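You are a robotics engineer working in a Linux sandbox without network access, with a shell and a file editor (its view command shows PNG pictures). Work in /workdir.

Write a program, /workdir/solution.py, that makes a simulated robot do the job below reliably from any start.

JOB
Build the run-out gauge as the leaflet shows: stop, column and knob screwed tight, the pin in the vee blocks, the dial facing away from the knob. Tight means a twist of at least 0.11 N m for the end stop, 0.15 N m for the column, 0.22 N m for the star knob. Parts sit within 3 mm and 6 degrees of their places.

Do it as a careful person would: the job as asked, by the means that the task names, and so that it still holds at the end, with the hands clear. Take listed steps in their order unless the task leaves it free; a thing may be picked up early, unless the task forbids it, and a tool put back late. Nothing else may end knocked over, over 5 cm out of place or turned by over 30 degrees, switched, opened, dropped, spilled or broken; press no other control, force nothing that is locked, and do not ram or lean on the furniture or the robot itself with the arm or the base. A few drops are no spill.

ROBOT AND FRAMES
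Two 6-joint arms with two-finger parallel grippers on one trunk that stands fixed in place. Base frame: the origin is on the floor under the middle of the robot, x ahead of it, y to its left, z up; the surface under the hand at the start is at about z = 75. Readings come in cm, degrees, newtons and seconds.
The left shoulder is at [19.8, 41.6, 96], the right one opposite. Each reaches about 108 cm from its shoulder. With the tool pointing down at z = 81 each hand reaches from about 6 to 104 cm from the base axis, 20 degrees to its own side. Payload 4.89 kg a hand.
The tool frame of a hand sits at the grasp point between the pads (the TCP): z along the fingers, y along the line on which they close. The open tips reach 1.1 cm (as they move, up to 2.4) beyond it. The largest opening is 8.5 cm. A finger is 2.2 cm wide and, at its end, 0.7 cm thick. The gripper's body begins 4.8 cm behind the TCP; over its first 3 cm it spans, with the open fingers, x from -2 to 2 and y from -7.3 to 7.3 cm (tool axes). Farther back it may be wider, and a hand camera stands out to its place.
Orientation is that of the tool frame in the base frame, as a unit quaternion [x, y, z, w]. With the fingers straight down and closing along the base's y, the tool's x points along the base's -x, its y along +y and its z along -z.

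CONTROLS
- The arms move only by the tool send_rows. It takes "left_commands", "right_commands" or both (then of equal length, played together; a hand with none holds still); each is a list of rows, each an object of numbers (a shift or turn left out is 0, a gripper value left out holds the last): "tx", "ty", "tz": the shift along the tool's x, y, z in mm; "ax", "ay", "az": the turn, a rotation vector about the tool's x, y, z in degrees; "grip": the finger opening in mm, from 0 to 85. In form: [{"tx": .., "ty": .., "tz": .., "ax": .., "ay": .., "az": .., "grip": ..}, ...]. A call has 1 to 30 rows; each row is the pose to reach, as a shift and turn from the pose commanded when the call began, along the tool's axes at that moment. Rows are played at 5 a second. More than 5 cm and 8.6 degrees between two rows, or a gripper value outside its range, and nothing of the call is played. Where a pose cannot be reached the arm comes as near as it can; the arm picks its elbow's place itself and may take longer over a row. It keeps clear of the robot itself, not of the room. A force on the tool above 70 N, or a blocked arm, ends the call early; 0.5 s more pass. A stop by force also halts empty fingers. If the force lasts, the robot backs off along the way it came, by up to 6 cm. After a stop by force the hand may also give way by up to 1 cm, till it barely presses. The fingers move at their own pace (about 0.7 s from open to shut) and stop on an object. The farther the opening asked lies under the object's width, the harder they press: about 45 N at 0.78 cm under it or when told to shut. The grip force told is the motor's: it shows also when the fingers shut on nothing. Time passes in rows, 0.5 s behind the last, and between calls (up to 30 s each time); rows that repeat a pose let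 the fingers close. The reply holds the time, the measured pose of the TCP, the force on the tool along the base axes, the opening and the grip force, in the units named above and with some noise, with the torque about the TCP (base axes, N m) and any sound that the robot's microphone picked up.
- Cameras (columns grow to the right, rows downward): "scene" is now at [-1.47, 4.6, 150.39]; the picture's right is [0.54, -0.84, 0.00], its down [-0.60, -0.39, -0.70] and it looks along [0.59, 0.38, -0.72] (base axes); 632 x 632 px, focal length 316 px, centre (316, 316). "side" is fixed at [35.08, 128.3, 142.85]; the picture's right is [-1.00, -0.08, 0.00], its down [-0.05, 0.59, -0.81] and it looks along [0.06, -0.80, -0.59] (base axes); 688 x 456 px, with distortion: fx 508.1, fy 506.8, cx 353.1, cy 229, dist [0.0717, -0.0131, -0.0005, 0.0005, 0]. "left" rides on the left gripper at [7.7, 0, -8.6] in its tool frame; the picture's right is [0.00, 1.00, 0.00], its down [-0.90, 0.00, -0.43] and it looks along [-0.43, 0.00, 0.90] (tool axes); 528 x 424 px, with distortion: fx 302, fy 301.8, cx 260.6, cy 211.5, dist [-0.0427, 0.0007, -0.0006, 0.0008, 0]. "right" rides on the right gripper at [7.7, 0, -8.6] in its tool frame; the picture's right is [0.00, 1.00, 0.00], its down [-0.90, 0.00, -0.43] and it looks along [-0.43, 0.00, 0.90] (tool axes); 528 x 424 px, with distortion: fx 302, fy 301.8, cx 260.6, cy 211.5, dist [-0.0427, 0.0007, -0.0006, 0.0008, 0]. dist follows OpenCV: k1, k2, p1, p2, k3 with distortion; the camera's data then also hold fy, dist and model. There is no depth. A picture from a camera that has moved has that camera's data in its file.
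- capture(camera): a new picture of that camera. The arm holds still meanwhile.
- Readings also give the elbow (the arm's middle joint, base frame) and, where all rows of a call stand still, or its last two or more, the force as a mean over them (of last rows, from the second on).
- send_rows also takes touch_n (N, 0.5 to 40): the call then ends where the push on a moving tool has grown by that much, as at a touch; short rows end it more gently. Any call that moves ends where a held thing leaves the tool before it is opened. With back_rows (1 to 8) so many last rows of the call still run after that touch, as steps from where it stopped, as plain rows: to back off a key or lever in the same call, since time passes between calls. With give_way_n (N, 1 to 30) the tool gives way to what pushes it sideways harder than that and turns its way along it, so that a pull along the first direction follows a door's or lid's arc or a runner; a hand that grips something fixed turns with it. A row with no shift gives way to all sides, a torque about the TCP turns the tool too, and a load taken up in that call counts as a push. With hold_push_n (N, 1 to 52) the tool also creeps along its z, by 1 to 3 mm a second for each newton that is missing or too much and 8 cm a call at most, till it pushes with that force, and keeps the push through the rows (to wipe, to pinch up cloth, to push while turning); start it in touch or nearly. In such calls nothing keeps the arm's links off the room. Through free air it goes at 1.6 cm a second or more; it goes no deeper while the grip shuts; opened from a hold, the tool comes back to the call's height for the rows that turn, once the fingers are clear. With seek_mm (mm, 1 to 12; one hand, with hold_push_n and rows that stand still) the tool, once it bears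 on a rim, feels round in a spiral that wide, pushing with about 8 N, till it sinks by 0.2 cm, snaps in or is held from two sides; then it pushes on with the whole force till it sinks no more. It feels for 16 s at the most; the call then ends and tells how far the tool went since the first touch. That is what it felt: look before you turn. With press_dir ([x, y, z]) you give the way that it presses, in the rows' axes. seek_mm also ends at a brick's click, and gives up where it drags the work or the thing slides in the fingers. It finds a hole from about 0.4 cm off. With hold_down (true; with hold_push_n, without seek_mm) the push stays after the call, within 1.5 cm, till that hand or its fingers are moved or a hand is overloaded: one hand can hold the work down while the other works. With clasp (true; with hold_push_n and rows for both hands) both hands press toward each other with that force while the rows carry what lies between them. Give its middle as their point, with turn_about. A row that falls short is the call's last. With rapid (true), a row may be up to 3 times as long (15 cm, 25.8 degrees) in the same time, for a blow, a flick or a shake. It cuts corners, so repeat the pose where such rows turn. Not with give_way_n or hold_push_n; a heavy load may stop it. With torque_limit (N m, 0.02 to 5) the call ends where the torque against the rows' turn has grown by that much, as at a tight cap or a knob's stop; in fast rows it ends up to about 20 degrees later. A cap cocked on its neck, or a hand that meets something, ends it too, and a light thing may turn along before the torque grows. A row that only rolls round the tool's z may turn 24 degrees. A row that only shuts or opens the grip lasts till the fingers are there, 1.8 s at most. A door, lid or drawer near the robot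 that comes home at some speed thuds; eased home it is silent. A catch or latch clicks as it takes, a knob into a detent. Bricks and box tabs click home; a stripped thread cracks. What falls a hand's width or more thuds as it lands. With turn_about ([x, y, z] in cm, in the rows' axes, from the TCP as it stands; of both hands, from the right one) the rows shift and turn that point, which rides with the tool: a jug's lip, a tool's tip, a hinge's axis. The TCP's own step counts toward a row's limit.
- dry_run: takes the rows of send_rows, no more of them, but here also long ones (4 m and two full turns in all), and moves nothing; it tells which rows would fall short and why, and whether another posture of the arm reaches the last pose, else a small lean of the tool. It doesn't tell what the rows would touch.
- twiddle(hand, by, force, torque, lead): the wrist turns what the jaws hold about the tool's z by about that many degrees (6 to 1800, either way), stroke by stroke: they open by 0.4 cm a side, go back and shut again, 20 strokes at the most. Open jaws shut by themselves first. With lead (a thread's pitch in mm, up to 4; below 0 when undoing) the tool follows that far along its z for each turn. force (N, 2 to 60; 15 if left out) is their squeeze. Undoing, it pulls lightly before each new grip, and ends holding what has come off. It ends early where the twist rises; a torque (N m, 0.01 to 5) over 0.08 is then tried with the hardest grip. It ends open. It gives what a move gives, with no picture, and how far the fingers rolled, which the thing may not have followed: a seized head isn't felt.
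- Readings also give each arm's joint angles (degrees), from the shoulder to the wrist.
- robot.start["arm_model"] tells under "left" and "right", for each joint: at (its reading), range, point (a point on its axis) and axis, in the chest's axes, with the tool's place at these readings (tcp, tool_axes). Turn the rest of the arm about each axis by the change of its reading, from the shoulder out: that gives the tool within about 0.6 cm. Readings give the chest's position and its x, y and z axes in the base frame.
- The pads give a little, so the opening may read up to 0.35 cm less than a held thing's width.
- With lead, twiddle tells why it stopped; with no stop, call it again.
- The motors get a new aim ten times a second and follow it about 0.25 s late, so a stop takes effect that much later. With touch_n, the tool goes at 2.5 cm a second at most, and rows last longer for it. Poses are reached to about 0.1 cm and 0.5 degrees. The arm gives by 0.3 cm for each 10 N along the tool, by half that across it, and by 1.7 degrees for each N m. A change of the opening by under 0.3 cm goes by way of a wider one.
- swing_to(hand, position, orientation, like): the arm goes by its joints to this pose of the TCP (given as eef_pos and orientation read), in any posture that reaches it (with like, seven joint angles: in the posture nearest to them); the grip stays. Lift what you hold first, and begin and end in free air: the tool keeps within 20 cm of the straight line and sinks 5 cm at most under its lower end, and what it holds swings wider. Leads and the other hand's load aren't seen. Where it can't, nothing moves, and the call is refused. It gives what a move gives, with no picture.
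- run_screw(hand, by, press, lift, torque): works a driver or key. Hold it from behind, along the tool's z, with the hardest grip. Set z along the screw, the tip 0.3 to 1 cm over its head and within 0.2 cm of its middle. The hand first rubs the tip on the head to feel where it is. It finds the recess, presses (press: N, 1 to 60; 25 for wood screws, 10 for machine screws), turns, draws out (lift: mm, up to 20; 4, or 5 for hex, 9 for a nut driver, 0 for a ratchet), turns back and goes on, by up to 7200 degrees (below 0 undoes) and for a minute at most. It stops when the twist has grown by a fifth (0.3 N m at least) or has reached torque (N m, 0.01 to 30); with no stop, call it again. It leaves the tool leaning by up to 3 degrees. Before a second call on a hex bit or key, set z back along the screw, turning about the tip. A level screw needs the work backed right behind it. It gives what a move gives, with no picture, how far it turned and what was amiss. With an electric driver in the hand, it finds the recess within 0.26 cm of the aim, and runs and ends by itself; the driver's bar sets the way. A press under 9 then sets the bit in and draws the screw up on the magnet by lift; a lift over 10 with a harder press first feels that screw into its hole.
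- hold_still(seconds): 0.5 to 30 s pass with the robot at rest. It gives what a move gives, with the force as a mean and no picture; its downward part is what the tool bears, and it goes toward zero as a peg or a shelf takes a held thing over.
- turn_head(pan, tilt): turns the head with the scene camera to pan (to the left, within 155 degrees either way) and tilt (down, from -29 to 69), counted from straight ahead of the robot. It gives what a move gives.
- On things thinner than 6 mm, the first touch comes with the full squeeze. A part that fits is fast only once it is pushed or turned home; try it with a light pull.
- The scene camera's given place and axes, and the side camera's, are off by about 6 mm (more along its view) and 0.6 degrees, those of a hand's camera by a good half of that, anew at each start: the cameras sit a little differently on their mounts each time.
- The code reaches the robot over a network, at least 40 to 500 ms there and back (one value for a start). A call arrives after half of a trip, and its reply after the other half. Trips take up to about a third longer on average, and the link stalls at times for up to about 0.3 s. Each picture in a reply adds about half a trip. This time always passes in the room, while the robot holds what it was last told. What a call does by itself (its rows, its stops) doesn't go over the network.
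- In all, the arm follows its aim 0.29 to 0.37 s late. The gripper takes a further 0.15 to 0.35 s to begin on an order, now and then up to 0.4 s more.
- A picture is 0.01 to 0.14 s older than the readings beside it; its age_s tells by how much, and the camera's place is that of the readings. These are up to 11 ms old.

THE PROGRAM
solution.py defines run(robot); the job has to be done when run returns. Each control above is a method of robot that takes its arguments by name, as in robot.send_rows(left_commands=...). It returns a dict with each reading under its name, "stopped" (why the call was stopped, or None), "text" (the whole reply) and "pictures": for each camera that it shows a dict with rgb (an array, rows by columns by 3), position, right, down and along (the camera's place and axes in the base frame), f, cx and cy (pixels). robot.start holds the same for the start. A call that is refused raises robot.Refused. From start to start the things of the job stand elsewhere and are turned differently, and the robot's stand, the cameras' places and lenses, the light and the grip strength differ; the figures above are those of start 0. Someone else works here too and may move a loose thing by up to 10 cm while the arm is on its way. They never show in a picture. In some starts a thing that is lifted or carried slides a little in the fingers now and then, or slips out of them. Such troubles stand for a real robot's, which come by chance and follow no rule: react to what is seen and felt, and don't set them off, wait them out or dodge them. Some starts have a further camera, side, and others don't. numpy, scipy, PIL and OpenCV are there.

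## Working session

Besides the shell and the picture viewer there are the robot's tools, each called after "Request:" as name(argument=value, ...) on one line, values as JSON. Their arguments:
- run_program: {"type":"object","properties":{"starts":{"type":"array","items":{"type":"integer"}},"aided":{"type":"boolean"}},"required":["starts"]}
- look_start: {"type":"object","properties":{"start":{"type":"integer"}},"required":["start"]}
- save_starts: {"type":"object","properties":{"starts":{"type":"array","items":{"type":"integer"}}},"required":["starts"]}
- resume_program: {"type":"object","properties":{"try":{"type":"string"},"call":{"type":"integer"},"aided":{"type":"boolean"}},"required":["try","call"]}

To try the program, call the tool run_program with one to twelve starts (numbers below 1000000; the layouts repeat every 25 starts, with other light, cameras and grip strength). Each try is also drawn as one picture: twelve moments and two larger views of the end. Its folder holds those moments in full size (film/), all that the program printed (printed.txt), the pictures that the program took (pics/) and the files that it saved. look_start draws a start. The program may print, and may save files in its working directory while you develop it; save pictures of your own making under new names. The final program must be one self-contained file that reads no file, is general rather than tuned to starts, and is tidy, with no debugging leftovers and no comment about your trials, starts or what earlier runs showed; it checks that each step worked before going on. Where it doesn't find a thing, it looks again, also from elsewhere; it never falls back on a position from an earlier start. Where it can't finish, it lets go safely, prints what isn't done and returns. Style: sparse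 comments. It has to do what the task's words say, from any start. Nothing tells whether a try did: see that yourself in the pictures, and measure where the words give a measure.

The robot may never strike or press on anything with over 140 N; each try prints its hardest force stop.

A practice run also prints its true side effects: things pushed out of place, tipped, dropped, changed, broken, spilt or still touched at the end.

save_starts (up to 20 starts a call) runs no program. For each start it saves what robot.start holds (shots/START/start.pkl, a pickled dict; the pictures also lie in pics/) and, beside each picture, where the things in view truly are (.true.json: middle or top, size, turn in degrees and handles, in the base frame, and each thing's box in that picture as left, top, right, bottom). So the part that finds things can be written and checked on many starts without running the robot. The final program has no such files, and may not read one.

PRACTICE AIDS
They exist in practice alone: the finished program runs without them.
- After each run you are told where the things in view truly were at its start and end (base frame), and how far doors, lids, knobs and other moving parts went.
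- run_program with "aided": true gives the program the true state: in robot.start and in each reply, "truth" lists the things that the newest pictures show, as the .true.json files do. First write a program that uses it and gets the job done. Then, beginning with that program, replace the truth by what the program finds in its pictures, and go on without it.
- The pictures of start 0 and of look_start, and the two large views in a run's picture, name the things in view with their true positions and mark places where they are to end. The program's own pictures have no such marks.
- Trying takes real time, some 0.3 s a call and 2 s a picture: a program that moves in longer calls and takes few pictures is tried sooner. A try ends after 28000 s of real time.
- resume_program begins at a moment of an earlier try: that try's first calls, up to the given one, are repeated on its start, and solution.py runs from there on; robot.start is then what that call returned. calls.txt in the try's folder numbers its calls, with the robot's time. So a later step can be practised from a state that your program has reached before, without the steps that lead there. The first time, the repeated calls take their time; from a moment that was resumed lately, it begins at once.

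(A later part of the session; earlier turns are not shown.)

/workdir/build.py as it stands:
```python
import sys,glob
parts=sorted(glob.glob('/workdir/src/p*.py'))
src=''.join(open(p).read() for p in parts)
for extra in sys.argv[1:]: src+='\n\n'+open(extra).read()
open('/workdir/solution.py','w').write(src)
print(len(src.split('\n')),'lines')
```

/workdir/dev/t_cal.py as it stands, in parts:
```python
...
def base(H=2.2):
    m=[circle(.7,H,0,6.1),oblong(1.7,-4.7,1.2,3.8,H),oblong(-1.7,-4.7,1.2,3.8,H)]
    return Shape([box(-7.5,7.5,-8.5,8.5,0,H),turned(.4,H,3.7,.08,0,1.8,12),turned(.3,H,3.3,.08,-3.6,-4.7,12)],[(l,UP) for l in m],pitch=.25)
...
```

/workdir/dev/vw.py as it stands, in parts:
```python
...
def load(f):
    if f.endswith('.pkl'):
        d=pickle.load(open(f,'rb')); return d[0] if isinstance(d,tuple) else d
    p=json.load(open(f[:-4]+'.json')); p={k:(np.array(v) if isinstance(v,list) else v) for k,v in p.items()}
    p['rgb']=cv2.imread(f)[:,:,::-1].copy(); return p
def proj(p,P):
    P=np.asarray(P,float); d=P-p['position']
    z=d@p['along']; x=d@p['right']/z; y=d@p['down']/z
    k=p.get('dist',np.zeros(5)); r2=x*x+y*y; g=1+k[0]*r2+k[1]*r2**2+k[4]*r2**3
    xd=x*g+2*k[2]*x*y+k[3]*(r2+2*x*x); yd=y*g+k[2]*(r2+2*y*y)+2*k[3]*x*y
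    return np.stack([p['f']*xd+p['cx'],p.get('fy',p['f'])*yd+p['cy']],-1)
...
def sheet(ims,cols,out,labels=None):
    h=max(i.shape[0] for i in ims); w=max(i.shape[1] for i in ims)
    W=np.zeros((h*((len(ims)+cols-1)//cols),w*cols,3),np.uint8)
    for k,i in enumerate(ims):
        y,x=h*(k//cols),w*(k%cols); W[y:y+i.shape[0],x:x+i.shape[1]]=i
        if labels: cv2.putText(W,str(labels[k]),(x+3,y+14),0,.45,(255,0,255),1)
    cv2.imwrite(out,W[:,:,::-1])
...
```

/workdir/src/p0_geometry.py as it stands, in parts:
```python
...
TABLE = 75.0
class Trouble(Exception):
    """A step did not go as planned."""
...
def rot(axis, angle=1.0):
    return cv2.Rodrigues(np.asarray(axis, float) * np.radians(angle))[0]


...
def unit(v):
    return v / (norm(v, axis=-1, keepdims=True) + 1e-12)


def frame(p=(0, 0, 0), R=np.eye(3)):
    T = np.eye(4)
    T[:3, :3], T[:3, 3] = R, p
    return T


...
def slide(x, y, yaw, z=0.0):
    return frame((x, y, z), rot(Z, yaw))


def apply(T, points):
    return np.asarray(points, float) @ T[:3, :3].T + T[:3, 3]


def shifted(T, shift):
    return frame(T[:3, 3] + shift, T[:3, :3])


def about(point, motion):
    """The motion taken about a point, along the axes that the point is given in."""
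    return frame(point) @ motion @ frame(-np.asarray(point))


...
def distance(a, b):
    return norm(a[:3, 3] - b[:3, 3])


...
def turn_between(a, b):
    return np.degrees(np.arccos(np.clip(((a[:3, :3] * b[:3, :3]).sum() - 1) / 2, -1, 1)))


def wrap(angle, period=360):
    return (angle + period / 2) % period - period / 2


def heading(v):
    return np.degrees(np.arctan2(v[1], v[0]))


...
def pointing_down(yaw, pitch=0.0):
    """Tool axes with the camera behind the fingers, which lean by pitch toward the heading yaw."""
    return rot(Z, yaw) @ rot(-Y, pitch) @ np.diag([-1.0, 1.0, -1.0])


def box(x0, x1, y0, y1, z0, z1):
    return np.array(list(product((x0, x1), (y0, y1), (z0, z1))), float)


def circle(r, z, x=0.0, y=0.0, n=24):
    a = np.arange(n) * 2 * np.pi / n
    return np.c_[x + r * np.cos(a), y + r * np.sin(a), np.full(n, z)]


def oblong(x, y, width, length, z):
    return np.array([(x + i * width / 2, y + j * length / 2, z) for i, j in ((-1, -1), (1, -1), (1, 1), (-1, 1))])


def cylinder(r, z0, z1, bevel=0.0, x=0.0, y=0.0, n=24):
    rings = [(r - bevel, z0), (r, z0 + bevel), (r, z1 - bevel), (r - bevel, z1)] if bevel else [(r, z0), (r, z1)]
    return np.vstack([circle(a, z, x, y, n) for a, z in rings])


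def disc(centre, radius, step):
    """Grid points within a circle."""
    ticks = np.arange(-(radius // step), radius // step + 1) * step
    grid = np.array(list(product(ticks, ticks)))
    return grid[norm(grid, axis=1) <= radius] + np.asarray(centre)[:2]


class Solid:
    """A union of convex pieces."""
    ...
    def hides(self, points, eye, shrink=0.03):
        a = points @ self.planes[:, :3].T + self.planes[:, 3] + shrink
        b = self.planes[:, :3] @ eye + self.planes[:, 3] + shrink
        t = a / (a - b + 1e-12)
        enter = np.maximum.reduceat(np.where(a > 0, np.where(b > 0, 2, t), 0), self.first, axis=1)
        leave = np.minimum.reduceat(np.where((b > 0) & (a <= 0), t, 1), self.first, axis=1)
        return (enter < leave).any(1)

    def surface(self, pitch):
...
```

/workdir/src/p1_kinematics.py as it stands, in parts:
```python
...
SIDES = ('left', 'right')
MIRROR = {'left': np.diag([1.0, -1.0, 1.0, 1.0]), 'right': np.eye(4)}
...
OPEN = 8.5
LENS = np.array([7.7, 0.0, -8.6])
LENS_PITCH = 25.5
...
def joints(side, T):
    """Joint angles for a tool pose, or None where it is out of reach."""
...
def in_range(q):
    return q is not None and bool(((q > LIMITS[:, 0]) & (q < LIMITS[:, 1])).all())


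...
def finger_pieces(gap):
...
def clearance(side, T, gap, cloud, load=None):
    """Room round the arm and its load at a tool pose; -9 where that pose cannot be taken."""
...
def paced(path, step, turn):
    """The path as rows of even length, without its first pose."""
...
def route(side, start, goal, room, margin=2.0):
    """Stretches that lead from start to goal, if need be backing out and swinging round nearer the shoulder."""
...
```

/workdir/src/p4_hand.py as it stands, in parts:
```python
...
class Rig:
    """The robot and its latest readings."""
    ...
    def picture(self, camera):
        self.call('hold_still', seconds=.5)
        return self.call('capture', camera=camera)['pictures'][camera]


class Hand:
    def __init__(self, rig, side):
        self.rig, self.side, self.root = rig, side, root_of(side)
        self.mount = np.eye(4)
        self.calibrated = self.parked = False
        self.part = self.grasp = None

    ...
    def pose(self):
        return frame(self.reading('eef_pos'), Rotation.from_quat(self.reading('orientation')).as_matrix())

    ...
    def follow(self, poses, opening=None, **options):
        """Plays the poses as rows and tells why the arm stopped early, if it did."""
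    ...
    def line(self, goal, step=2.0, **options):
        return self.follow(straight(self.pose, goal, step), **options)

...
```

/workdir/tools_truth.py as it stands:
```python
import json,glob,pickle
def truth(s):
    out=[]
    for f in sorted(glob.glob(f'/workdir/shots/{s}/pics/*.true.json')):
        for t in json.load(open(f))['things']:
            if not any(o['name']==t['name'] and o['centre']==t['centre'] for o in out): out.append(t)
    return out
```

```bash
cd /workdir && cat > src/p2_vision.py <<'EOF'


# ---------------------------------------------------------------- seeing

BINS = 8


class Shape(Solid):
    """A solid with the edges that a camera can see: outlines, creases and marks (loop, normal of its face)."""

    def __init__(self, pieces, marks=(), pitch=.2, creases=True):
        super().__init__(pieces)
        edges = [(a, b, n, n, True) for loop, n in marks for a, b in zip(loop, np.roll(loop, -1, 0))]
        marked = len(edges)
        for hull in self.hulls:
            normals = hull.equations[:, :3]
            for i, (triangle, neighbours) in enumerate(zip(hull.simplices, hull.neighbors)):
                for k, j in enumerate(neighbours):
                    bend = normals[i] @ normals[j]
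                    if j > i and bend < .9999:
                        edges.append((*hull.points[np.delete(triangle, k)], normals[i], normals[j], creases and bend < .55))
        rows = []
        for k, (a, b, n1, n2, sharp) in enumerate(edges):
            length = norm(b - a)
            n = max(1, round(length / pitch))
            rows += [np.r_[a + (b - a) * (i + .5) / n, (b - a) / length, n1, n2, sharp, k < marked, length / n / pitch]
                     for i in range(n)]
        rows = np.array(rows)
        self.points, self.tangents, self.face1, self.face2 = np.split(rows[:, :12], 4, 1)
        self.sharp, self.marked, self.weights = rows[:, 12] > 0, rows[:, 13] > 0, np.minimum(rows[:, 14], 1.5)
        self.cloud = self.surface(.4 if self.radius < 8 else .6 if self.radius < 15 else 1.2)
        inner = np.vstack([p.mean(0) + .65 * (Solid([p]).surface(self.radius / 6) - p.mean(0)) for p in pieces])
        self.inner = inner[np.random.default_rng(0).permutation(len(inner))[:24]]
        self.seen_from = {}

    def edges(self, eye):
        sight = eye - self.points
        front1, front2 = (self.face1 * sight).sum(1) > 0, (self.face2 * sight).sum(1) > 0
        i = np.flatnonzero((front1 ^ front2) | (self.sharp & front1))
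        return i[~self.hides(self.points[i], eye)]

    def sketch(self, eye, count=64):
        """An even sample of the edges, kept for like lines of sight."""
        key = tuple(np.round(unit(eye - self.centre) * 9))
        if key not in self.seen_from:
            i = self.edges(eye)
            total = np.cumsum(self.weights[i])
            self.seen_from[key] = i[np.searchsorted(total, (np.arange(count) + .5) / count * total[-1])]
        return self.seen_from[key]


def ramp(value, low, high):
    return np.clip((value - low) / (high - low), 0, 1)


TINTS = {
    'green': lambda r, g, b: np.minimum(ramp(g - b, .03, .1), ramp(g - r, -.06, 0)),
    'white': lambda r, g, b: ramp(g, 0, .2) * ramp(r - b, .7, .5),
    'wood': lambda r, g, b: ramp(r - b, .25, .5) * ramp(r - g, .1, .2),
    'yellow': lambda r, g, b: ramp(g - b, .15, .5) * ramp(r - g, 0, .1),
    'blue': lambda r, g, b: ramp(b - r, .2, .6),
    'red': lambda r, g, b: ramp(r - g, .4, .8),
    'black': lambda r, g, b: ramp(np.maximum(r, b), -.35, -.7),
    'steel': lambda r, g, b: ramp(abs(r - b), .6, .4) * ramp(g, -1.3, -.9),
}


class View:
    """A picture freed of lens distortion. Colours are taken relative to the table's."""

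    def __init__(self, picture, tool=None, gap=None, mount=np.eye(4)):
        self.picture, self.tool, self.gap = picture, tool, gap
        self.K = np.array([[picture['f'], 0, picture['cx'] - .5],
                           [0, picture.get('fy', picture['f']), picture['cy'] - .5], [0, 0, 1]])
        self.height, self.width = picture['rgb'].shape[:2]
        maps = cv2.initUndistortRectifyMap(self.K, np.array(picture.get('dist', np.zeros(5)), float), None, self.K,
                                           (self.width, self.height), cv2.CV_32FC1)
        rgb = cv2.remap(picture['rgb'].astype(np.float32), *maps, cv2.INTER_CUBIC, borderMode=cv2.BORDER_REPLICATE)
        self.rgb = cv2.GaussianBlur(rgb, (0, 0), .7).clip(0, 255)
        self.given = frame(picture['position'], np.c_[picture['right'], picture['down'], picture['along']])
        self.remount(np.eye(4))
        self.free = np.zeros((self.height, self.width), np.uint8)
        self.free[3:-3, 3:-3] = 1
        if tool is not None:
            for piece in finger_pieces(gap):
                piece[:, 2] = np.maximum(piece[:, 2], -8)
                outline = cv2.convexHull(self.project(apply(tool, piece)).clip(-900, 1500).astype(np.int32))
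                cv2.fillConvexPoly(self.free, outline, 0)
                cv2.polylines(self.free, [outline], True, 0, 8)
        self.remount(mount)
        self.table = np.median(self.rgb[self.free > 0], axis=0)
        self.cache = {}

    def remount(self, mount):
        self.pose = self.given @ mount
        self.eye, self.matrix = self.pose[:3, 3], self.pose[:3, :3] @ self.K.T

    def project(self, points):
        h = (points - self.eye) @ self.matrix
        return h[..., :2] / np.maximum(h[..., 2:], .5)

    def pixel(self, uv):
        u, v = (uv + .5).astype(np.int32).T
        return (v.clip(0, self.height - 1) * self.width + u.clip(0, self.width - 1)).T

    def scale(self, point):
        return self.K[0, 0] / max((point - self.eye) @ self.pose[:3, 2], 5)

    def depths(self, things):
        """For each pixel, how far one can see past the fingers and these things."""
        depth = np.where(self.free > 0, np.float32(1e3), np.float32(-1))
        for thing in things:
            eye, rays = apply(inv(thing.pose), self.eye), inv(self.matrix) @ thing.pose[:3, :3]
            if (apply(thing.pose, thing.shape.centre) - self.eye) @ self.pose[:3, 2] < -thing.shape.radius:
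                continue
            for piece, planes in zip(thing.shape.pieces, np.split(thing.shape.planes, thing.shape.first[1:])):
                h = (apply(thing.pose, piece) - self.eye) @ self.matrix
                uv = h[:, :2] / h[:, 2:] if h[:, 2].min() > 1 else np.array([[0, 0], [self.width, self.height]])
                u0, v0 = np.clip(uv.min(0), 0, [self.width, self.height]).astype(int)
                u1, v1 = np.clip(uv.max(0) + 2, 0, [self.width, self.height]).astype(int)
                u, v = np.arange(u0, u1, dtype=np.float32), np.arange(v0, v1, dtype=np.float32)[:, None]
                enter, leave = np.zeros((v1 - v0, u1 - u0), np.float32), np.float32(1e3)
                for (a, b, c), outside in zip((planes[:, :3] @ rays.T).tolist(), (planes[:, :3] @ eye + planes[:, 3]).tolist()):
                    closing = -(a * u + b * v + c)
                    t = outside / np.maximum(closing, 1e-6) if outside > 0 else outside / np.minimum(closing, -1e-6)
                    enter, leave = (np.maximum(enter, t), leave) if outside > 0 else (enter, np.minimum(leave, t))
                window = depth[v0:v1, u0:u1]
                np.minimum(window, np.where(enter < leave, enter, 1e3), out=window)
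        return depth.ravel()

    def shows(self, points, depths):
        return (points - self.eye) @ self.pose[:3, 2] < depths[self.pixel(self.project(points))] + .15

    def balance(self, spots, things=()):
        """Takes the table's colour from these spots on it."""
        points = np.c_[spots, np.full(len(spots), TABLE)]
        points = points[self.shows(points, self.depths(things))]
        if len(points) > 20:
            self.table = np.median(self.rgb.reshape(-1, 3)[self.pixel(self.project(points))], axis=0)
            self.cache = {}

    def tint(self, name):
        if name not in self.cache:
            self.cache[name] = TINTS[name](*np.log((self.rgb + 6) / (self.table + 6)).transpose(2, 0, 1)).ravel()
        return self.cache[name]

    def response(self, spread):
        """For each edge direction and pixel, whether such an edge lies within the spread."""
        spread = int(np.clip(round(spread), 0, 8))
        if spread not in self.cache:
            rgb = self.rgb / np.float32(self.table.mean())
            gx, gy = cv2.Sobel(rgb, -1, 1, 0, scale=1 / 8), cv2.Sobel(rgb, -1, 0, 1, scale=1 / 8)
            xx, xy, yy = [(a * b).mean(2) for a, b in ((gx, gx), (gx, gy), (gy, gy))]
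            size = np.sqrt(xx + yy)
            crest = ramp(size / (cv2.dilate(size, np.ones((3, 3))) + 1e-6), .6, .9) * ramp(size, .008, .05)
            normal = np.arctan2(2 * xy, xx - yy) / 2
            maps = []
            for k in range(BINS):
                edge = crest * ramp(abs(np.cos(normal - k * np.pi / BINS)), .8, .97)
                near = cv2.dilate(edge, cv2.getStructuringElement(cv2.MORPH_ELLIPSE, (2 * spread + 1,) * 2))
                near = cv2.GaussianBlur(near, (0, 0), .5 + .3 * spread)
                maps.append((near - .6 * cv2.blur(near, (21 + 6 * spread,) * 2)).astype(np.float16).ravel())
            self.cache[spread] = np.array(maps)
        return self.cache[spread]

    def trace(self, shape, T, i):
        """Pixels and normals of edge samples."""
        points = apply(T, shape.points[i])
        uv = self.project(points)
        along = unit(self.project(points + .02 * shape.tangents[i] @ T[:3, :3].T) - uv)
        return uv, np.c_[-along[:, 1], along[:, 0]]

    def outline(self, shape, T, depths):
        i = shape.edges(apply(inv(T), self.eye))
        i = i[self.shows(apply(T, shape.points[i]), depths)]
        return (i, *self.trace(shape, T, i))

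    def snap(self, uv, normals, reach):
        """Offset and strength of the likeliest edge along each normal."""
        d = np.arange(-reach - 1, reach + 1.01, .5)
        q = (uv[:, None] + normals[:, None] * d[:, None]).astype(np.float32)
        profile = cv2.remap(self.rgb, q[..., 0], q[..., 1], cv2.INTER_LINEAR)
        slope = norm(profile[:, 2:] - profile[:, :-2], axis=2)
        d, middle, rows = d[2:-2], slope[:, 1:-1], np.arange(len(uv))
        peak = (middle >= slope[:, :-2]) & (middle >= slope[:, 2:])
        j = (peak * np.sqrt(middle) * np.exp(-.85 * (d / reach) ** 2)).argmax(1)
        a, b, c = slope[rows, j], slope[rows, j + 1], slope[rows, j + 2]
        return d[j] + (.25 * (a - c) / np.minimum(a - 2 * b + c, -1e-3)).clip(-.5, .5), peak[rows, j] * ramp(b, 2, 16)

    def match(self, shape, tint, T, shifts, slack, depths):
        """For each shift of the pose: the share of its edges in view, and how well edges and colour agree."""
        i = shape.sketch(apply(inv(T), self.eye))
        normals = self.trace(shape, T, i)[1]
        bins = np.round(np.arctan2(normals[:, 1], normals[:, 0]) / np.pi * BINS).astype(int) % BINS
        h = ((apply(T, np.r_[shape.points[i], shape.inner]) - self.eye) @ self.matrix).astype(np.float32)
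        h = h + (shifts @ self.matrix).astype(np.float32)[:, None]
        pixel = self.pixel(h[..., :2] / np.maximum(h[..., 2:], .5))
        seen = h[..., 2] < depths[pixel] + .15
        n = len(i)
        edges = self.response(slack * self.scale(T[:3, 3]))[bins, pixel[:, :n]].astype(np.float32)
        edges = (edges * seen[:, :n]).sum(1) / (seen[:, :n].sum(1) + 1)
        colour = (self.tint(tint)[pixel[:, n:]] * seen[:, n:]).sum(1) / (seen[:, n:].sum(1) + .5)
        return seen[:, :n].mean(1), edges.clip(0) * ramp(colour, -.1, .6)


def rate(sights, shape, tint, T, shifts=np.zeros((1, 3)), slack=.05):
    """How well a shape at this pose, and at its shifts, explains the views; sights are (view, depths)."""
    total, weight = np.zeros(len(shifts)), np.zeros(len(shifts))
    centre = apply(T, shape.centre)
    for view, depths in sights:
        uv, scale = view.project(centre), view.scale(centre)
        if (abs(uv - view.K[:2, 2]) < view.K[:2, 2] + (shape.radius + 3) * scale).all():
            share, score = view.match(shape, tint, T, shifts, slack, depths)
            share = share ** 2 * min(1, scale * shape.radius / 16)
            total, weight = total + share * score, weight + share
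    return total / np.maximum(weight, .45)


def scan(sights, shape, tint, rests, spots, step, keep=6):
    """The best few poses among these rest poses at these spots, as (score, pose)."""
    middle = np.c_[spots, np.full(len(spots), apply(rests[0], shape.centre)[2])]
    votes, shown = np.zeros(len(spots)), np.zeros(len(spots))
    for view, depths in sights:
        size = int(np.clip(view.scale(middle.mean(0)) * min(shape.radius, 2.5), 3, 31))
        tinted = cv2.blur(view.tint(tint).reshape(view.height, -1), (size, size))
        seen = view.shows(middle, depths)
        votes += seen * ramp(tinted.ravel()[view.pixel(view.project(middle))], .05, .25)
        shown += seen
    spots = spots[votes > .5 * shown]
    tiles, found = np.unique(spots // max(5, step * 12), axis=0, return_inverse=True), []
    for k in range(len(tiles[0])):
        tile = np.c_[spots, np.zeros(len(spots))][tiles[1].ravel() == k]
        centre = tile.mean(0)
        for rest in rests:
            T = shifted(rest, centre - apply(rest, shape.centre) * [1, 1, 0])
            scores = rate(sights, shape, tint, T, tile - centre, step * .6)
            found.append((scores.max(), shifted(T, tile[scores.argmax()] - centre)))
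    best = []
    for score, T in sorted(found, key=lambda f: -f[0]):
        if len(best) < keep and all(distance(T, B) > 3 * step or turn_between(T, B) > 40 for _, B in best):
            best.append((score, T))
    return best


def fit(scene, sigma, reaches=(6, 4, 3, 2, 2)):
    """Least-squares match of edges. scene(x) lists (view, depths, shape, pose); sigma bounds each unknown."""
    sigma = np.array(sigma, float)
    x = np.zeros(len(sigma))
    for reach in reaches:
        samples = []
        for k, (view, depths, shape, T) in enumerate(scene(x)):
            i, uv, normals = view.outline(shape, T, depths)
            if len(i):
                offset, strength = view.snap(uv, normals, reach)
                samples.append((k, i, uv + normals * offset[:, None], normals, strength * shape.weights[i]))
        if not samples:
            break

        def misfit(x):
            items = scene(x)
            return np.concatenate([((items[k][0].project(apply(items[k][3], items[k][2].points[i])) - edge) * normals).sum(1)
                                   for k, i, edge, normals, _ in samples])

        strength, start = np.concatenate([s[4] for s in samples]), misfit(x)
        J = np.array([(misfit(x + e * 1e-3) - start) / 1e-3 for e in np.eye(len(x))]).T
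        change = 0 * x
        for k in range(6):
            w = strength / (1 + ((start + J @ change) / max(.5, reach * .6 ** (k + 1))) ** 2)
            change = np.linalg.solve(J.T @ (J * w[:, None]) + np.diag(sigma ** -2), -J.T @ (w * start) - x / sigma ** 2)
        x = x + change
    return x


def refine(sights, shape, T, reaches=(4, 3, 2, 2), sigma=(1, 1, 10)):
    """The pose shifted and turned on its support, to suit the views."""
    centre = apply(T, shape.centre)

    def moved(x):
        return about(centre, slide(*x)) @ T

    return moved(fit(lambda x: [(view, depths, shape, moved(x)) for view, depths in sights], sigma, reaches))
EOF
cat > src/p3_parts.py <<'EOF'


# ---------------------------------------------------------------- the things on the table

DECK = 2.5


def lying_cylinder(r, y0, y1, z, bevel=0.0):
    return cylinder(r, y0, y1, bevel)[:, [0, 2, 1]] + z * Z


def bores(height, *holes):
    return [(circle(r, z, 0, y), n) for r, y in holes for z, n in ((height, Z), (0, -Z))]


def ring(outer, inner, height):
    return Shape([cylinder(outer, 0, height)], bores(height, (inner, 0)))


def vee_block():
    half = np.array([(x, y, z) for x in (-.5, .5) for y, z in ((0, 0), (1.8, 0), (1.8, 4.2), (.8, 4.2), (0, 3.4))])
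    return Shape([half, half * [1, -1, 1], box(-.5, .5, -1.7, 1.7, 0, 3.4)])


def star_knob():
    lobes = np.r_[cylinder(.5, 1.5, 2.7, .1, 0, 1.35, 12), cylinder(.5, 1.5, 2.7, .1, 0, -1.35, 12),
                  box(-1.05, 1.05, -.01, .01, 1.55, 2.65)]
    return Shape([lobes @ rot(Z, a) for a in (0, 60, 120)] + [cylinder(.85, 0, 1.6)], [(circle(.45, 0), -Z)])


def leaflet_stand():
    board = np.array([(x, y + t, z) for x in (-21, 21) for y, z in ((-9.65, 0), (3.85, 26.5)) for t in (0, .4)])
    return Shape([board, box(-21, 21, -9.4, 9.65, 0, .3)], pitch=.8)


BASE_MARKS = [(loop, Z) for loop in (circle(.71, DECK, 0, 6), oblong(1.7, -4.8, 1.26, 3.86, DECK),
                                     oblong(-1.7, -4.8, 1.26, 3.86, DECK))]
BASE = Shape([box(-7.5, 7.5, -8.5, 8.5, .3, DECK)], BASE_MARKS, pitch=.15, creases=False)
HOLDER = Shape([box(-8.5, 8.5, -2.8, 2.8, 0, 4.6), box(-1.3, -.1, -2.2, 2.2, 4.5, 5.2)],
               [(circle(.72, 4.6, -5.5), Z), (circle(.5, 4.6, 5), Z)], pitch=.3)
LEAFLET = leaflet_stand()
STOP = Shape([cylinder(1, 0, 4.2, .1)], [(circle(.35, 0), -Z)])
COLUMN = Shape([cylinder(1.386, 0, 3.15, n=6) @ rot(Z, 30), cylinder(.6, 3, 6.6, .08, n=16), cylinder(.38, 6.5, 8.3, .08, n=12)])
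ROD = Shape([cylinder(.6, 0, 8.5, .1, n=20)])
VEE = vee_block()
PIN = Shape([cylinder(.6, -2.4, 2.4, .05)])
THICK, THIN, WASHER = ring(1.24, .7, 1.4), ring(1.24, .7, 1.0), ring(1.28, .48, .4)
ARM = Shape([box(-1.5, 1.5, -7, 7, 0, 1.2)], bores(1.2, (.7, 5.4), (.66, 1.1), (.76, -5.4)))
KNOB = star_knob()
BUSH = Shape([cylinder(1.1, 1.2, 2), cylinder(.69, 0, 1.3, .08, n=20)], bores(2, (.52, 0)))
DIAL = Shape([cylinder(2.2, 0, 1.6), lying_cylinder(.4, -4.9, -2, .8), lying_cylinder(.2, -6.3, -4.8, .8),
              lying_cylinder(.3, 2, 2.8, .8)])


class Thing:
    def __init__(self, name, shape, tint, pose=None):
        self.name, self.shape, self.tint, self.pose = name, shape, tint, pose
EOF
cat > dev/lib.py <<'EOF'
import glob,pickle,time,sys,json
sys.path[:0]=['/workdir','/workdir/dev']
for _p in sorted(glob.glob('/workdir/src/p*.py')): exec(compile(open(_p).read(),_p,'exec'))
from tools_truth import truth
from vw import sheet
np.set_printoptions(suppress=True,precision=2,linewidth=160)
def lv(f,mount=np.eye(4)):
    d=pickle.load(open(f,'rb')); return View(*d[:3],d[3] if len(d)>3 else mount)
def overlay(v,items,scale=2,crop=None,flip=True):
    im=cv2.resize(v.rgb.astype(np.uint8),None,fx=scale,fy=scale,interpolation=cv2.INTER_CUBIC); D=v.depths([]); A=[]
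    for shape,T in items:
        i,uv,n=v.outline(shape,T,D); A.append(uv)
        for p in (uv+.5)*scale-.5: cv2.circle(im,(int(round(p[0])),int(round(p[1]))),1 if scale>3 else 0,(255,0,255),-1)
    if crop and len(np.vstack(A)):
        A=np.vstack(A); lo=np.maximum((A.min(0)-crop)*scale,0).astype(int); hi=((A.max(0)+crop)*scale).astype(int); im=im[lo[1]:hi[1],lo[0]:hi[0]]
    return np.ascontiguousarray(im[::-1,::-1]) if flip and v.tool is not None else im
def tpose(t):
    T=slide(*t['centre'][:2],t['yaw'],t['foot_top_z'][0])
    if t['name']=='dial indicator': T=T@frame([0,1.75,0])
    if t['name']=='setting pin': T=T@frame([0,0,.6],rot(X,90))
    return T
def yaw(T): return heading(T[:3,0])
EOF
cat > dev/t_scene.py <<'EOF'
t0=__import__('time').time()
exec(open('/workdir/dev/lib.py').read())
print('load',time.time()-t0)
ims=[]
for s in range(25):
    f=glob.glob(f'runs/01?_start{s}/scene.pkl')
    v=lv(f[-1]) if f else View(pickle.load(open(f'shots/{s}/start.pkl','rb'))['pictures']['scene'])
    t0=time.time(); TT={t['name']:tpose(t) for t in truth(s)}
    c=v.eye+v.pose[:3,2]*(TABLE-v.eye[2])/v.pose[2,2]
    v.balance(disc(TT['gauge base'][:2,3],25,1))
    S=[(v,v.depths([]))]; spots=disc([62,15],65,1.); out=[]; items=[]
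    for n,sh,tint,per in (('gauge base',BASE,'green',360),('parts holder',HOLDER,'wood',360),('leaflet',LEAFLET,'white',360)):
        c=scan(S,sh,tint,[slide(0,0,a,TABLE) for a in range(0,per,10)],spots,1.)
        c=[refine(S,sh,T) for sc,T in c]; sc=np.array([rate(S,sh,tint,T)[0] for T in c]); o=np.argsort(-sc)
        T=c[o[0]]; items.append((sh,T))
        other=max([sc[k] for k in o if distance(c[k],T)>4]+[0])
        out.append('%.2f/%.2f '%(sc[o[0]],other)+('(%.1f %4.0f)'%(distance(T,TT[n]),wrap(yaw(T)-yaw(TT[n]))) if n in TT else '(        )'))
    print(s,*out,'%.1fs'%(time.time()-t0)); ims.append(overlay(v,items,1)[120:470,130:530])
sheet(ims,5,'pics/a.png',list(range(25)))
EOF
python dev/t_scene.py
```

```text
load 3.147266149520874
0 0.34/0.17 (1.0   -0) 0.49/0.15 (1.1   -0) 0.46/0.17 (        ) 8.2s
1 0.32/0.07 (1.7    0) 0.44/0.18 (1.9    0) 0.47/0.33 (1.5    0) 7.7s
2 0.45/0.08 (1.2   -0) 0.45/0.24 (1.2    1) 0.41/0.14 (1.7   -0) 9.5s
3 0.21/0.11 (4.3   89) 0.33/0.17 (3.9   -1) 0.23/0.09 (        ) 7.4s
4 0.40/0.14 (0.8   -0) 0.42/0.18 (0.6   -0) 0.48/0.21 (        ) 6.8s
5 0.40/0.22 (0.5    0) 0.46/0.16 (0.5    0) 0.44/0.22 (        ) 7.4s
6 0.40/0.12 (1.4    0) 0.48/0.22 (1.3    0) 0.47/0.23 (1.3    0) 7.2s
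7 0.50/0.18 (1.2    0) 0.44/0.19 (1.0 -180) 0.41/0.20 (3.6   -1) 6.4s
8 0.28/0.26 (1.8    0) 0.44/0.17 (0.2  180) 0.57/0.24 (        ) 10.0s
9 0.34/0.14 (1.6   -1) 0.47/0.19 (1.5    0) 0.31/0.15 (1.2   -0) 11.8s
10 0.45/0.10 (0.9    0) 0.40/0.19 (1.4   -0) 0.59/0.27 (        ) 8.5s
11 0.41/0.06 (1.1    1) 0.41/0.22 (1.5    0) 0.51/0.21 (1.5    0) 12.6s
12 0.32/0.12 (0.2   -1) 0.43/0.18 (0.7   -0) 0.44/0.19 (        ) 8.5s
13 0.52/0.00 (0.2    0) 0.46/0.12 (0.4   -0) 0.38/0.19 (0.7   -1) 10.0s
14 0.49/0.10 (0.8   -0) 0.45/0.18 (0.8    0) 0.38/0.15 (        ) 10.7s
15 0.31/0.13 (0.3    0) 0.42/0.15 (0.3    1) 0.36/0.19 (0.6   -0) 9.2s
16 0.49/0.13 (0.9    0) 0.42/0.21 (1.1    0) 0.36/0.29 (        ) 10.1s
17 0.52/0.12 (0.2   -0) 0.47/0.21 (0.4   -0) 0.39/0.19 (0.6    0) 11.1s
18 0.12/0.10 (31.9    2) 0.41/0.12 (0.3   -1) 0.42/0.17 (1.2   -1) 9.1s
19 0.27/0.08 (1.6    0) 0.48/0.22 (1.5   -0) 0.35/0.13 (0.7   -1) 7.5s
20 0.40/0.15 (1.4   -1) 0.48/0.24 (1.3   -0) 0.52/0.24 (2.0   -0) 8.0s
21 0.19/0.18 (55.5 -172) 0.39/0.20 (1.6   -0) 0.43/0.23 (        ) 7.5s
22 0.44/0.22 (0.5   -0) 0.47/0.22 (0.4 -180) 0.54/0.24 (        ) 6.7s
23 0.30/0.16 (0.9   -2) 0.48/0.00 (1.3   -1) 0.33/0.27 (3.5   -1) 5.8s
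24 0.11/0.10 (24.0  -83) 0.48/0.16 (1.1   -1) 0.34/0.22 (        ) 4.6s
```

View /workdir/pics/a.png

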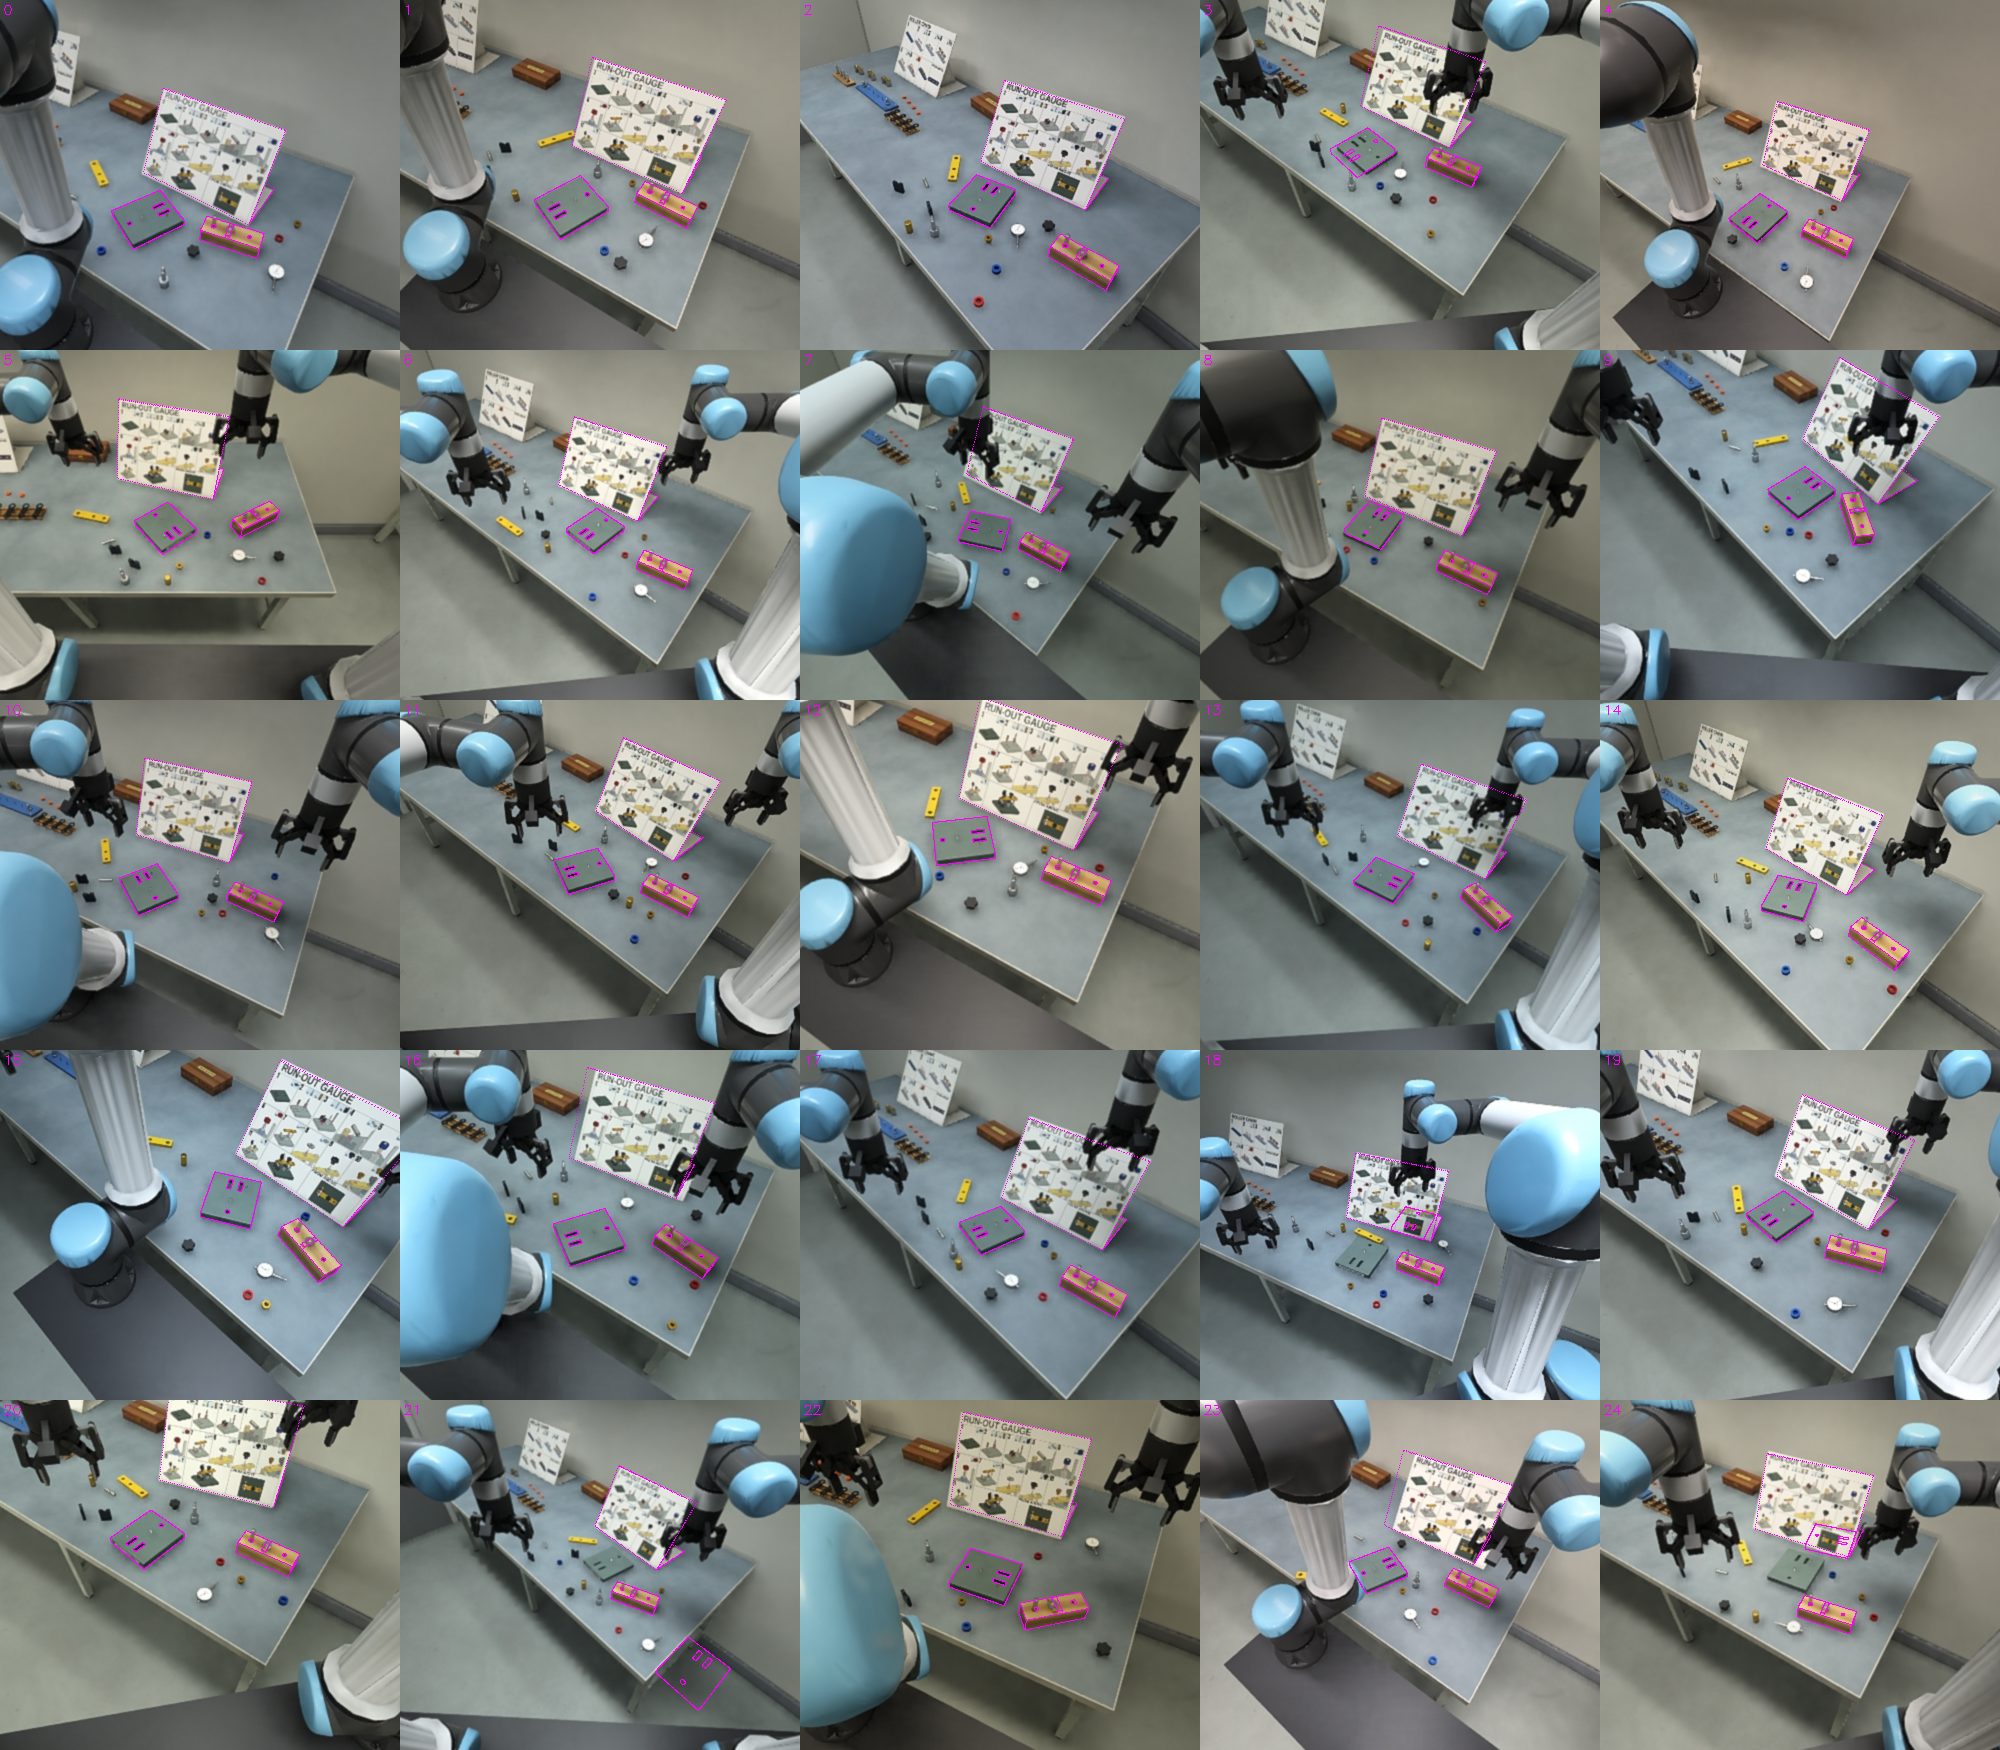

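```bash
cd /workdir && cat > src/p5_bench.py <<'EOF'


# ---------------------------------------------------------------- moving about the table and looking at it

class Bench:
    def __init__(self, robot):
        self.rig = Rig(robot)
        self.hands = [Hand(self.rig, side) for side in SIDES]
        self.base = Thing('base', BASE, 'green')
        self.holder = Thing('parts holder', HOLDER, 'wood')
        self.leaflet = Thing('leaflet', LEAFLET, 'white')
        self.things = [self.base, self.holder, self.leaflet]

    def known(self, *without):
        return [t for t in self.things if t.pose is not None and t not in without]

    def cloud(self, *without):
        return np.vstack([np.zeros((0, 3))] + [apply(t.pose, t.shape.cloud) for t in self.known(*without)])

    def nearest_hand(self, point):
        return min(self.hands, key=lambda hand: norm(point[:2] - hand.root[:2]))

    def way(self, hand, goal, opening=None):
        cloud, gap = self.cloud(hand.part), hand.gap if opening is None else opening
        load = (hand.part.shape, hand.grasp) if hand.part else None
        return route(hand.side, hand.pose, goal, lambda T: clearance(hand.side, T, gap, cloud, load))

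    def travel(self, hand, goal, opening=None):
        """Takes a hand to a pose, with the other one parked; false where no way leads there."""
        way = self.way(hand, goal, opening)
        if way is None:
            return False
        for other in self.hands:
            if other is not hand and hand.raised:
                self.park(other)
        step, turn = (2.4, 6) if hand.part else (4.5, 8)
        poses = [T for stretch in way for T in paced(stretch, step, turn) + [stretch[-1]]]
        stopped = hand.follow(poses, opening)
        if stopped or distance(hand.pose, goal) > 1.5:
            raise Trouble(stopped or 'the arm fell short')
        return True

    def park(self, hand):
        if not hand.parked:
            goal = MIRROR[hand.side] @ frame((-4, -88, TABLE + 39), pointing_down(-100)) @ MIRROR[hand.side]
            way = self.way(hand, goal)
            if way is None or hand.follow([T for stretch in way for T in paced(stretch, 4.5, 8) + [stretch[-1]]]):
                raise Trouble(f'the {hand.side} arm cannot be parked')
            hand.parked = True

    def viewpoints(self, hand, target, dist, yaw=None, elevation=65, raised=0, ignore=()):
        """Tool poses that show the target, the nearest to the wished-for one first."""
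        yaw = heading(target - hand.root) if yaw is None else yaw
        cloud, things = self.cloud(hand.part), self.known(hand.part, *ignore)
        options = product(range(-180, 180, 15), range(25, 90, 10), (1, 1.25, 1.6))
        for turn, dip, farther in sorted(options, key=lambda o: abs(o[0]) / 30 + abs(o[1] - elevation) / 12 + 4 * o[2]):
            R = pointing_down(yaw + turn, 90 - LENS_PITCH - dip + raised)
            eye = target - pointing_down(yaw + turn, 90 - dip)[:, 2] * dist * farther
            T = frame(eye - R @ LENS, R)
            if (in_range(joints(hand.side, T)) and T[2, 3] > TABLE + 6
                    and not any(t.shape.hides(apply(inv(t.pose), [target + .3 * Z]), apply(inv(t.pose), eye))[0] for t in things)
                    and clearance(hand.side, T, OPEN, cloud) > 2.5):
                yield T

    def look_at(self, hand, target, dist, **wishes):
        for _, T in zip(range(4), self.viewpoints(hand, target, dist, **wishes)):
            if self.travel(hand, T, None if hand.part else OPEN):
                return self.look(hand)
        return None

    def look(self, hand):
        view = hand.look()
        if self.leaflet.pose is not None:
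            view.balance(apply(self.leaflet.pose, np.mgrid[-50:32:1.5, -52:0:1.5, 0:1].reshape(3, -1).T)[:, :2], self.known())
        return view

    def sights(self, views, *without):
        return [(view, view.depths(self.known(*without))) for view in views]
EOF
sed -i 's/self.calibrated = self.parked = False/self.calibrated = self.parked = False\n        self.raised = True/' src/p4_hand.py
cat > dev/collect2.py <<'EOF'
import pickle, time
def run(robot):
    t0=time.time(); b=Bench(robot); rig=b.rig
    def save(name,v): pickle.dump((v.picture,v.tool,v.gap),open(name+'.pkl','wb'))
    for h in b.hands:
        T=h.pose; h.line(shifted(T,(114-T[2,3])*Z),4); b.park(h)
    v=View(rig.picture('scene')); save('scene',v)
    TT=list(robot.start['truth'])+list(rig.now.get('truth',[]))
    S=b.sights([v]); spots=disc([62,15],65,1.2)
    for t in (b.leaflet,b.holder):
        c=[refine(S,t.shape,T) for sc,T in scan(S,t.shape,t.tint,[slide(0,0,a,TABLE) for a in range(0,360,10)],spots,1.2)]
        t.pose=max(c,key=lambda T:rate(S,t.shape,t.tint,T)[0])
    L=b.leaflet.pose; h=b.nearest_hand(apply(L,[0,-30,0]))
    for k,(x,y) in enumerate([(-30,-42),(0,-44),(28,-42),(28,-16),(0,-20),(-32,-16)]):
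        v=b.look_at(h,apply(L,[x,y,0]),38,yaw=heading(L[:3,1])+(-.5*x if y>-30 else 0),raised=8)
        if v: save('survey%d'%k,v); TT+=rig.now.get('truth',[])
        else: print('no view',k)
    t=[t for t in TT if t['name']=='gauge base'][0]; B=b.base.pose=slide(*t['centre'][:2],t['yaw'],75)
    for h in (h,[o for o in b.hands if o is not h][0]):
        y0=heading(B[:3,3]-h.root)
        if norm((B[:3,3]-h.root)[:2])>98: continue
        for k,(y,yaw,el,d) in enumerate([(-4,0,65,18),(3,-80,65,19),(-4,-150,65,18),(0,-50,45,21),(-2,0,85,19),(0,50,45,21),(3,90,65,19),(-4,140,65,17)]):
            v=b.look_at(h,apply(B,[0,y,DECK]),d,yaw=y0+yaw,elevation=el)
            if v: save('cal%s%d'%(h.side,k),v)
    pickle.dump(TT,open('truth.pkl','wb'))
    print('t',rig.now['t'],round(time.time()-t0))
EOF
python - <<'EOF'
exec(open('/workdir/dev/lib.py').read())
P=[]
for s in range(25):
    T=truth(s); L=[tpose(t) for t in T if t['name']=='leaflet']
    if L: P+=[apply(inv(L[0]),t['centre']) for t in T if t['name'] not in('leaflet','outer plate')]
P=np.array(P); print(P.min(0),P.max(0),np.percentile(P[:,:2],[2,10,50,90,98],axis=0))
EOF
python build.py dev/collect2.py
```

```text
[-49.81 -54.52   0.5 ] [40.16 -5.62  5.4 ] [[-42.78 -50.98]
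 [-32.71 -45.66]
 [  4.46 -31.28]
 [ 28.44 -18.31]
 [ 36.21 -11.07]]
862 lines
```

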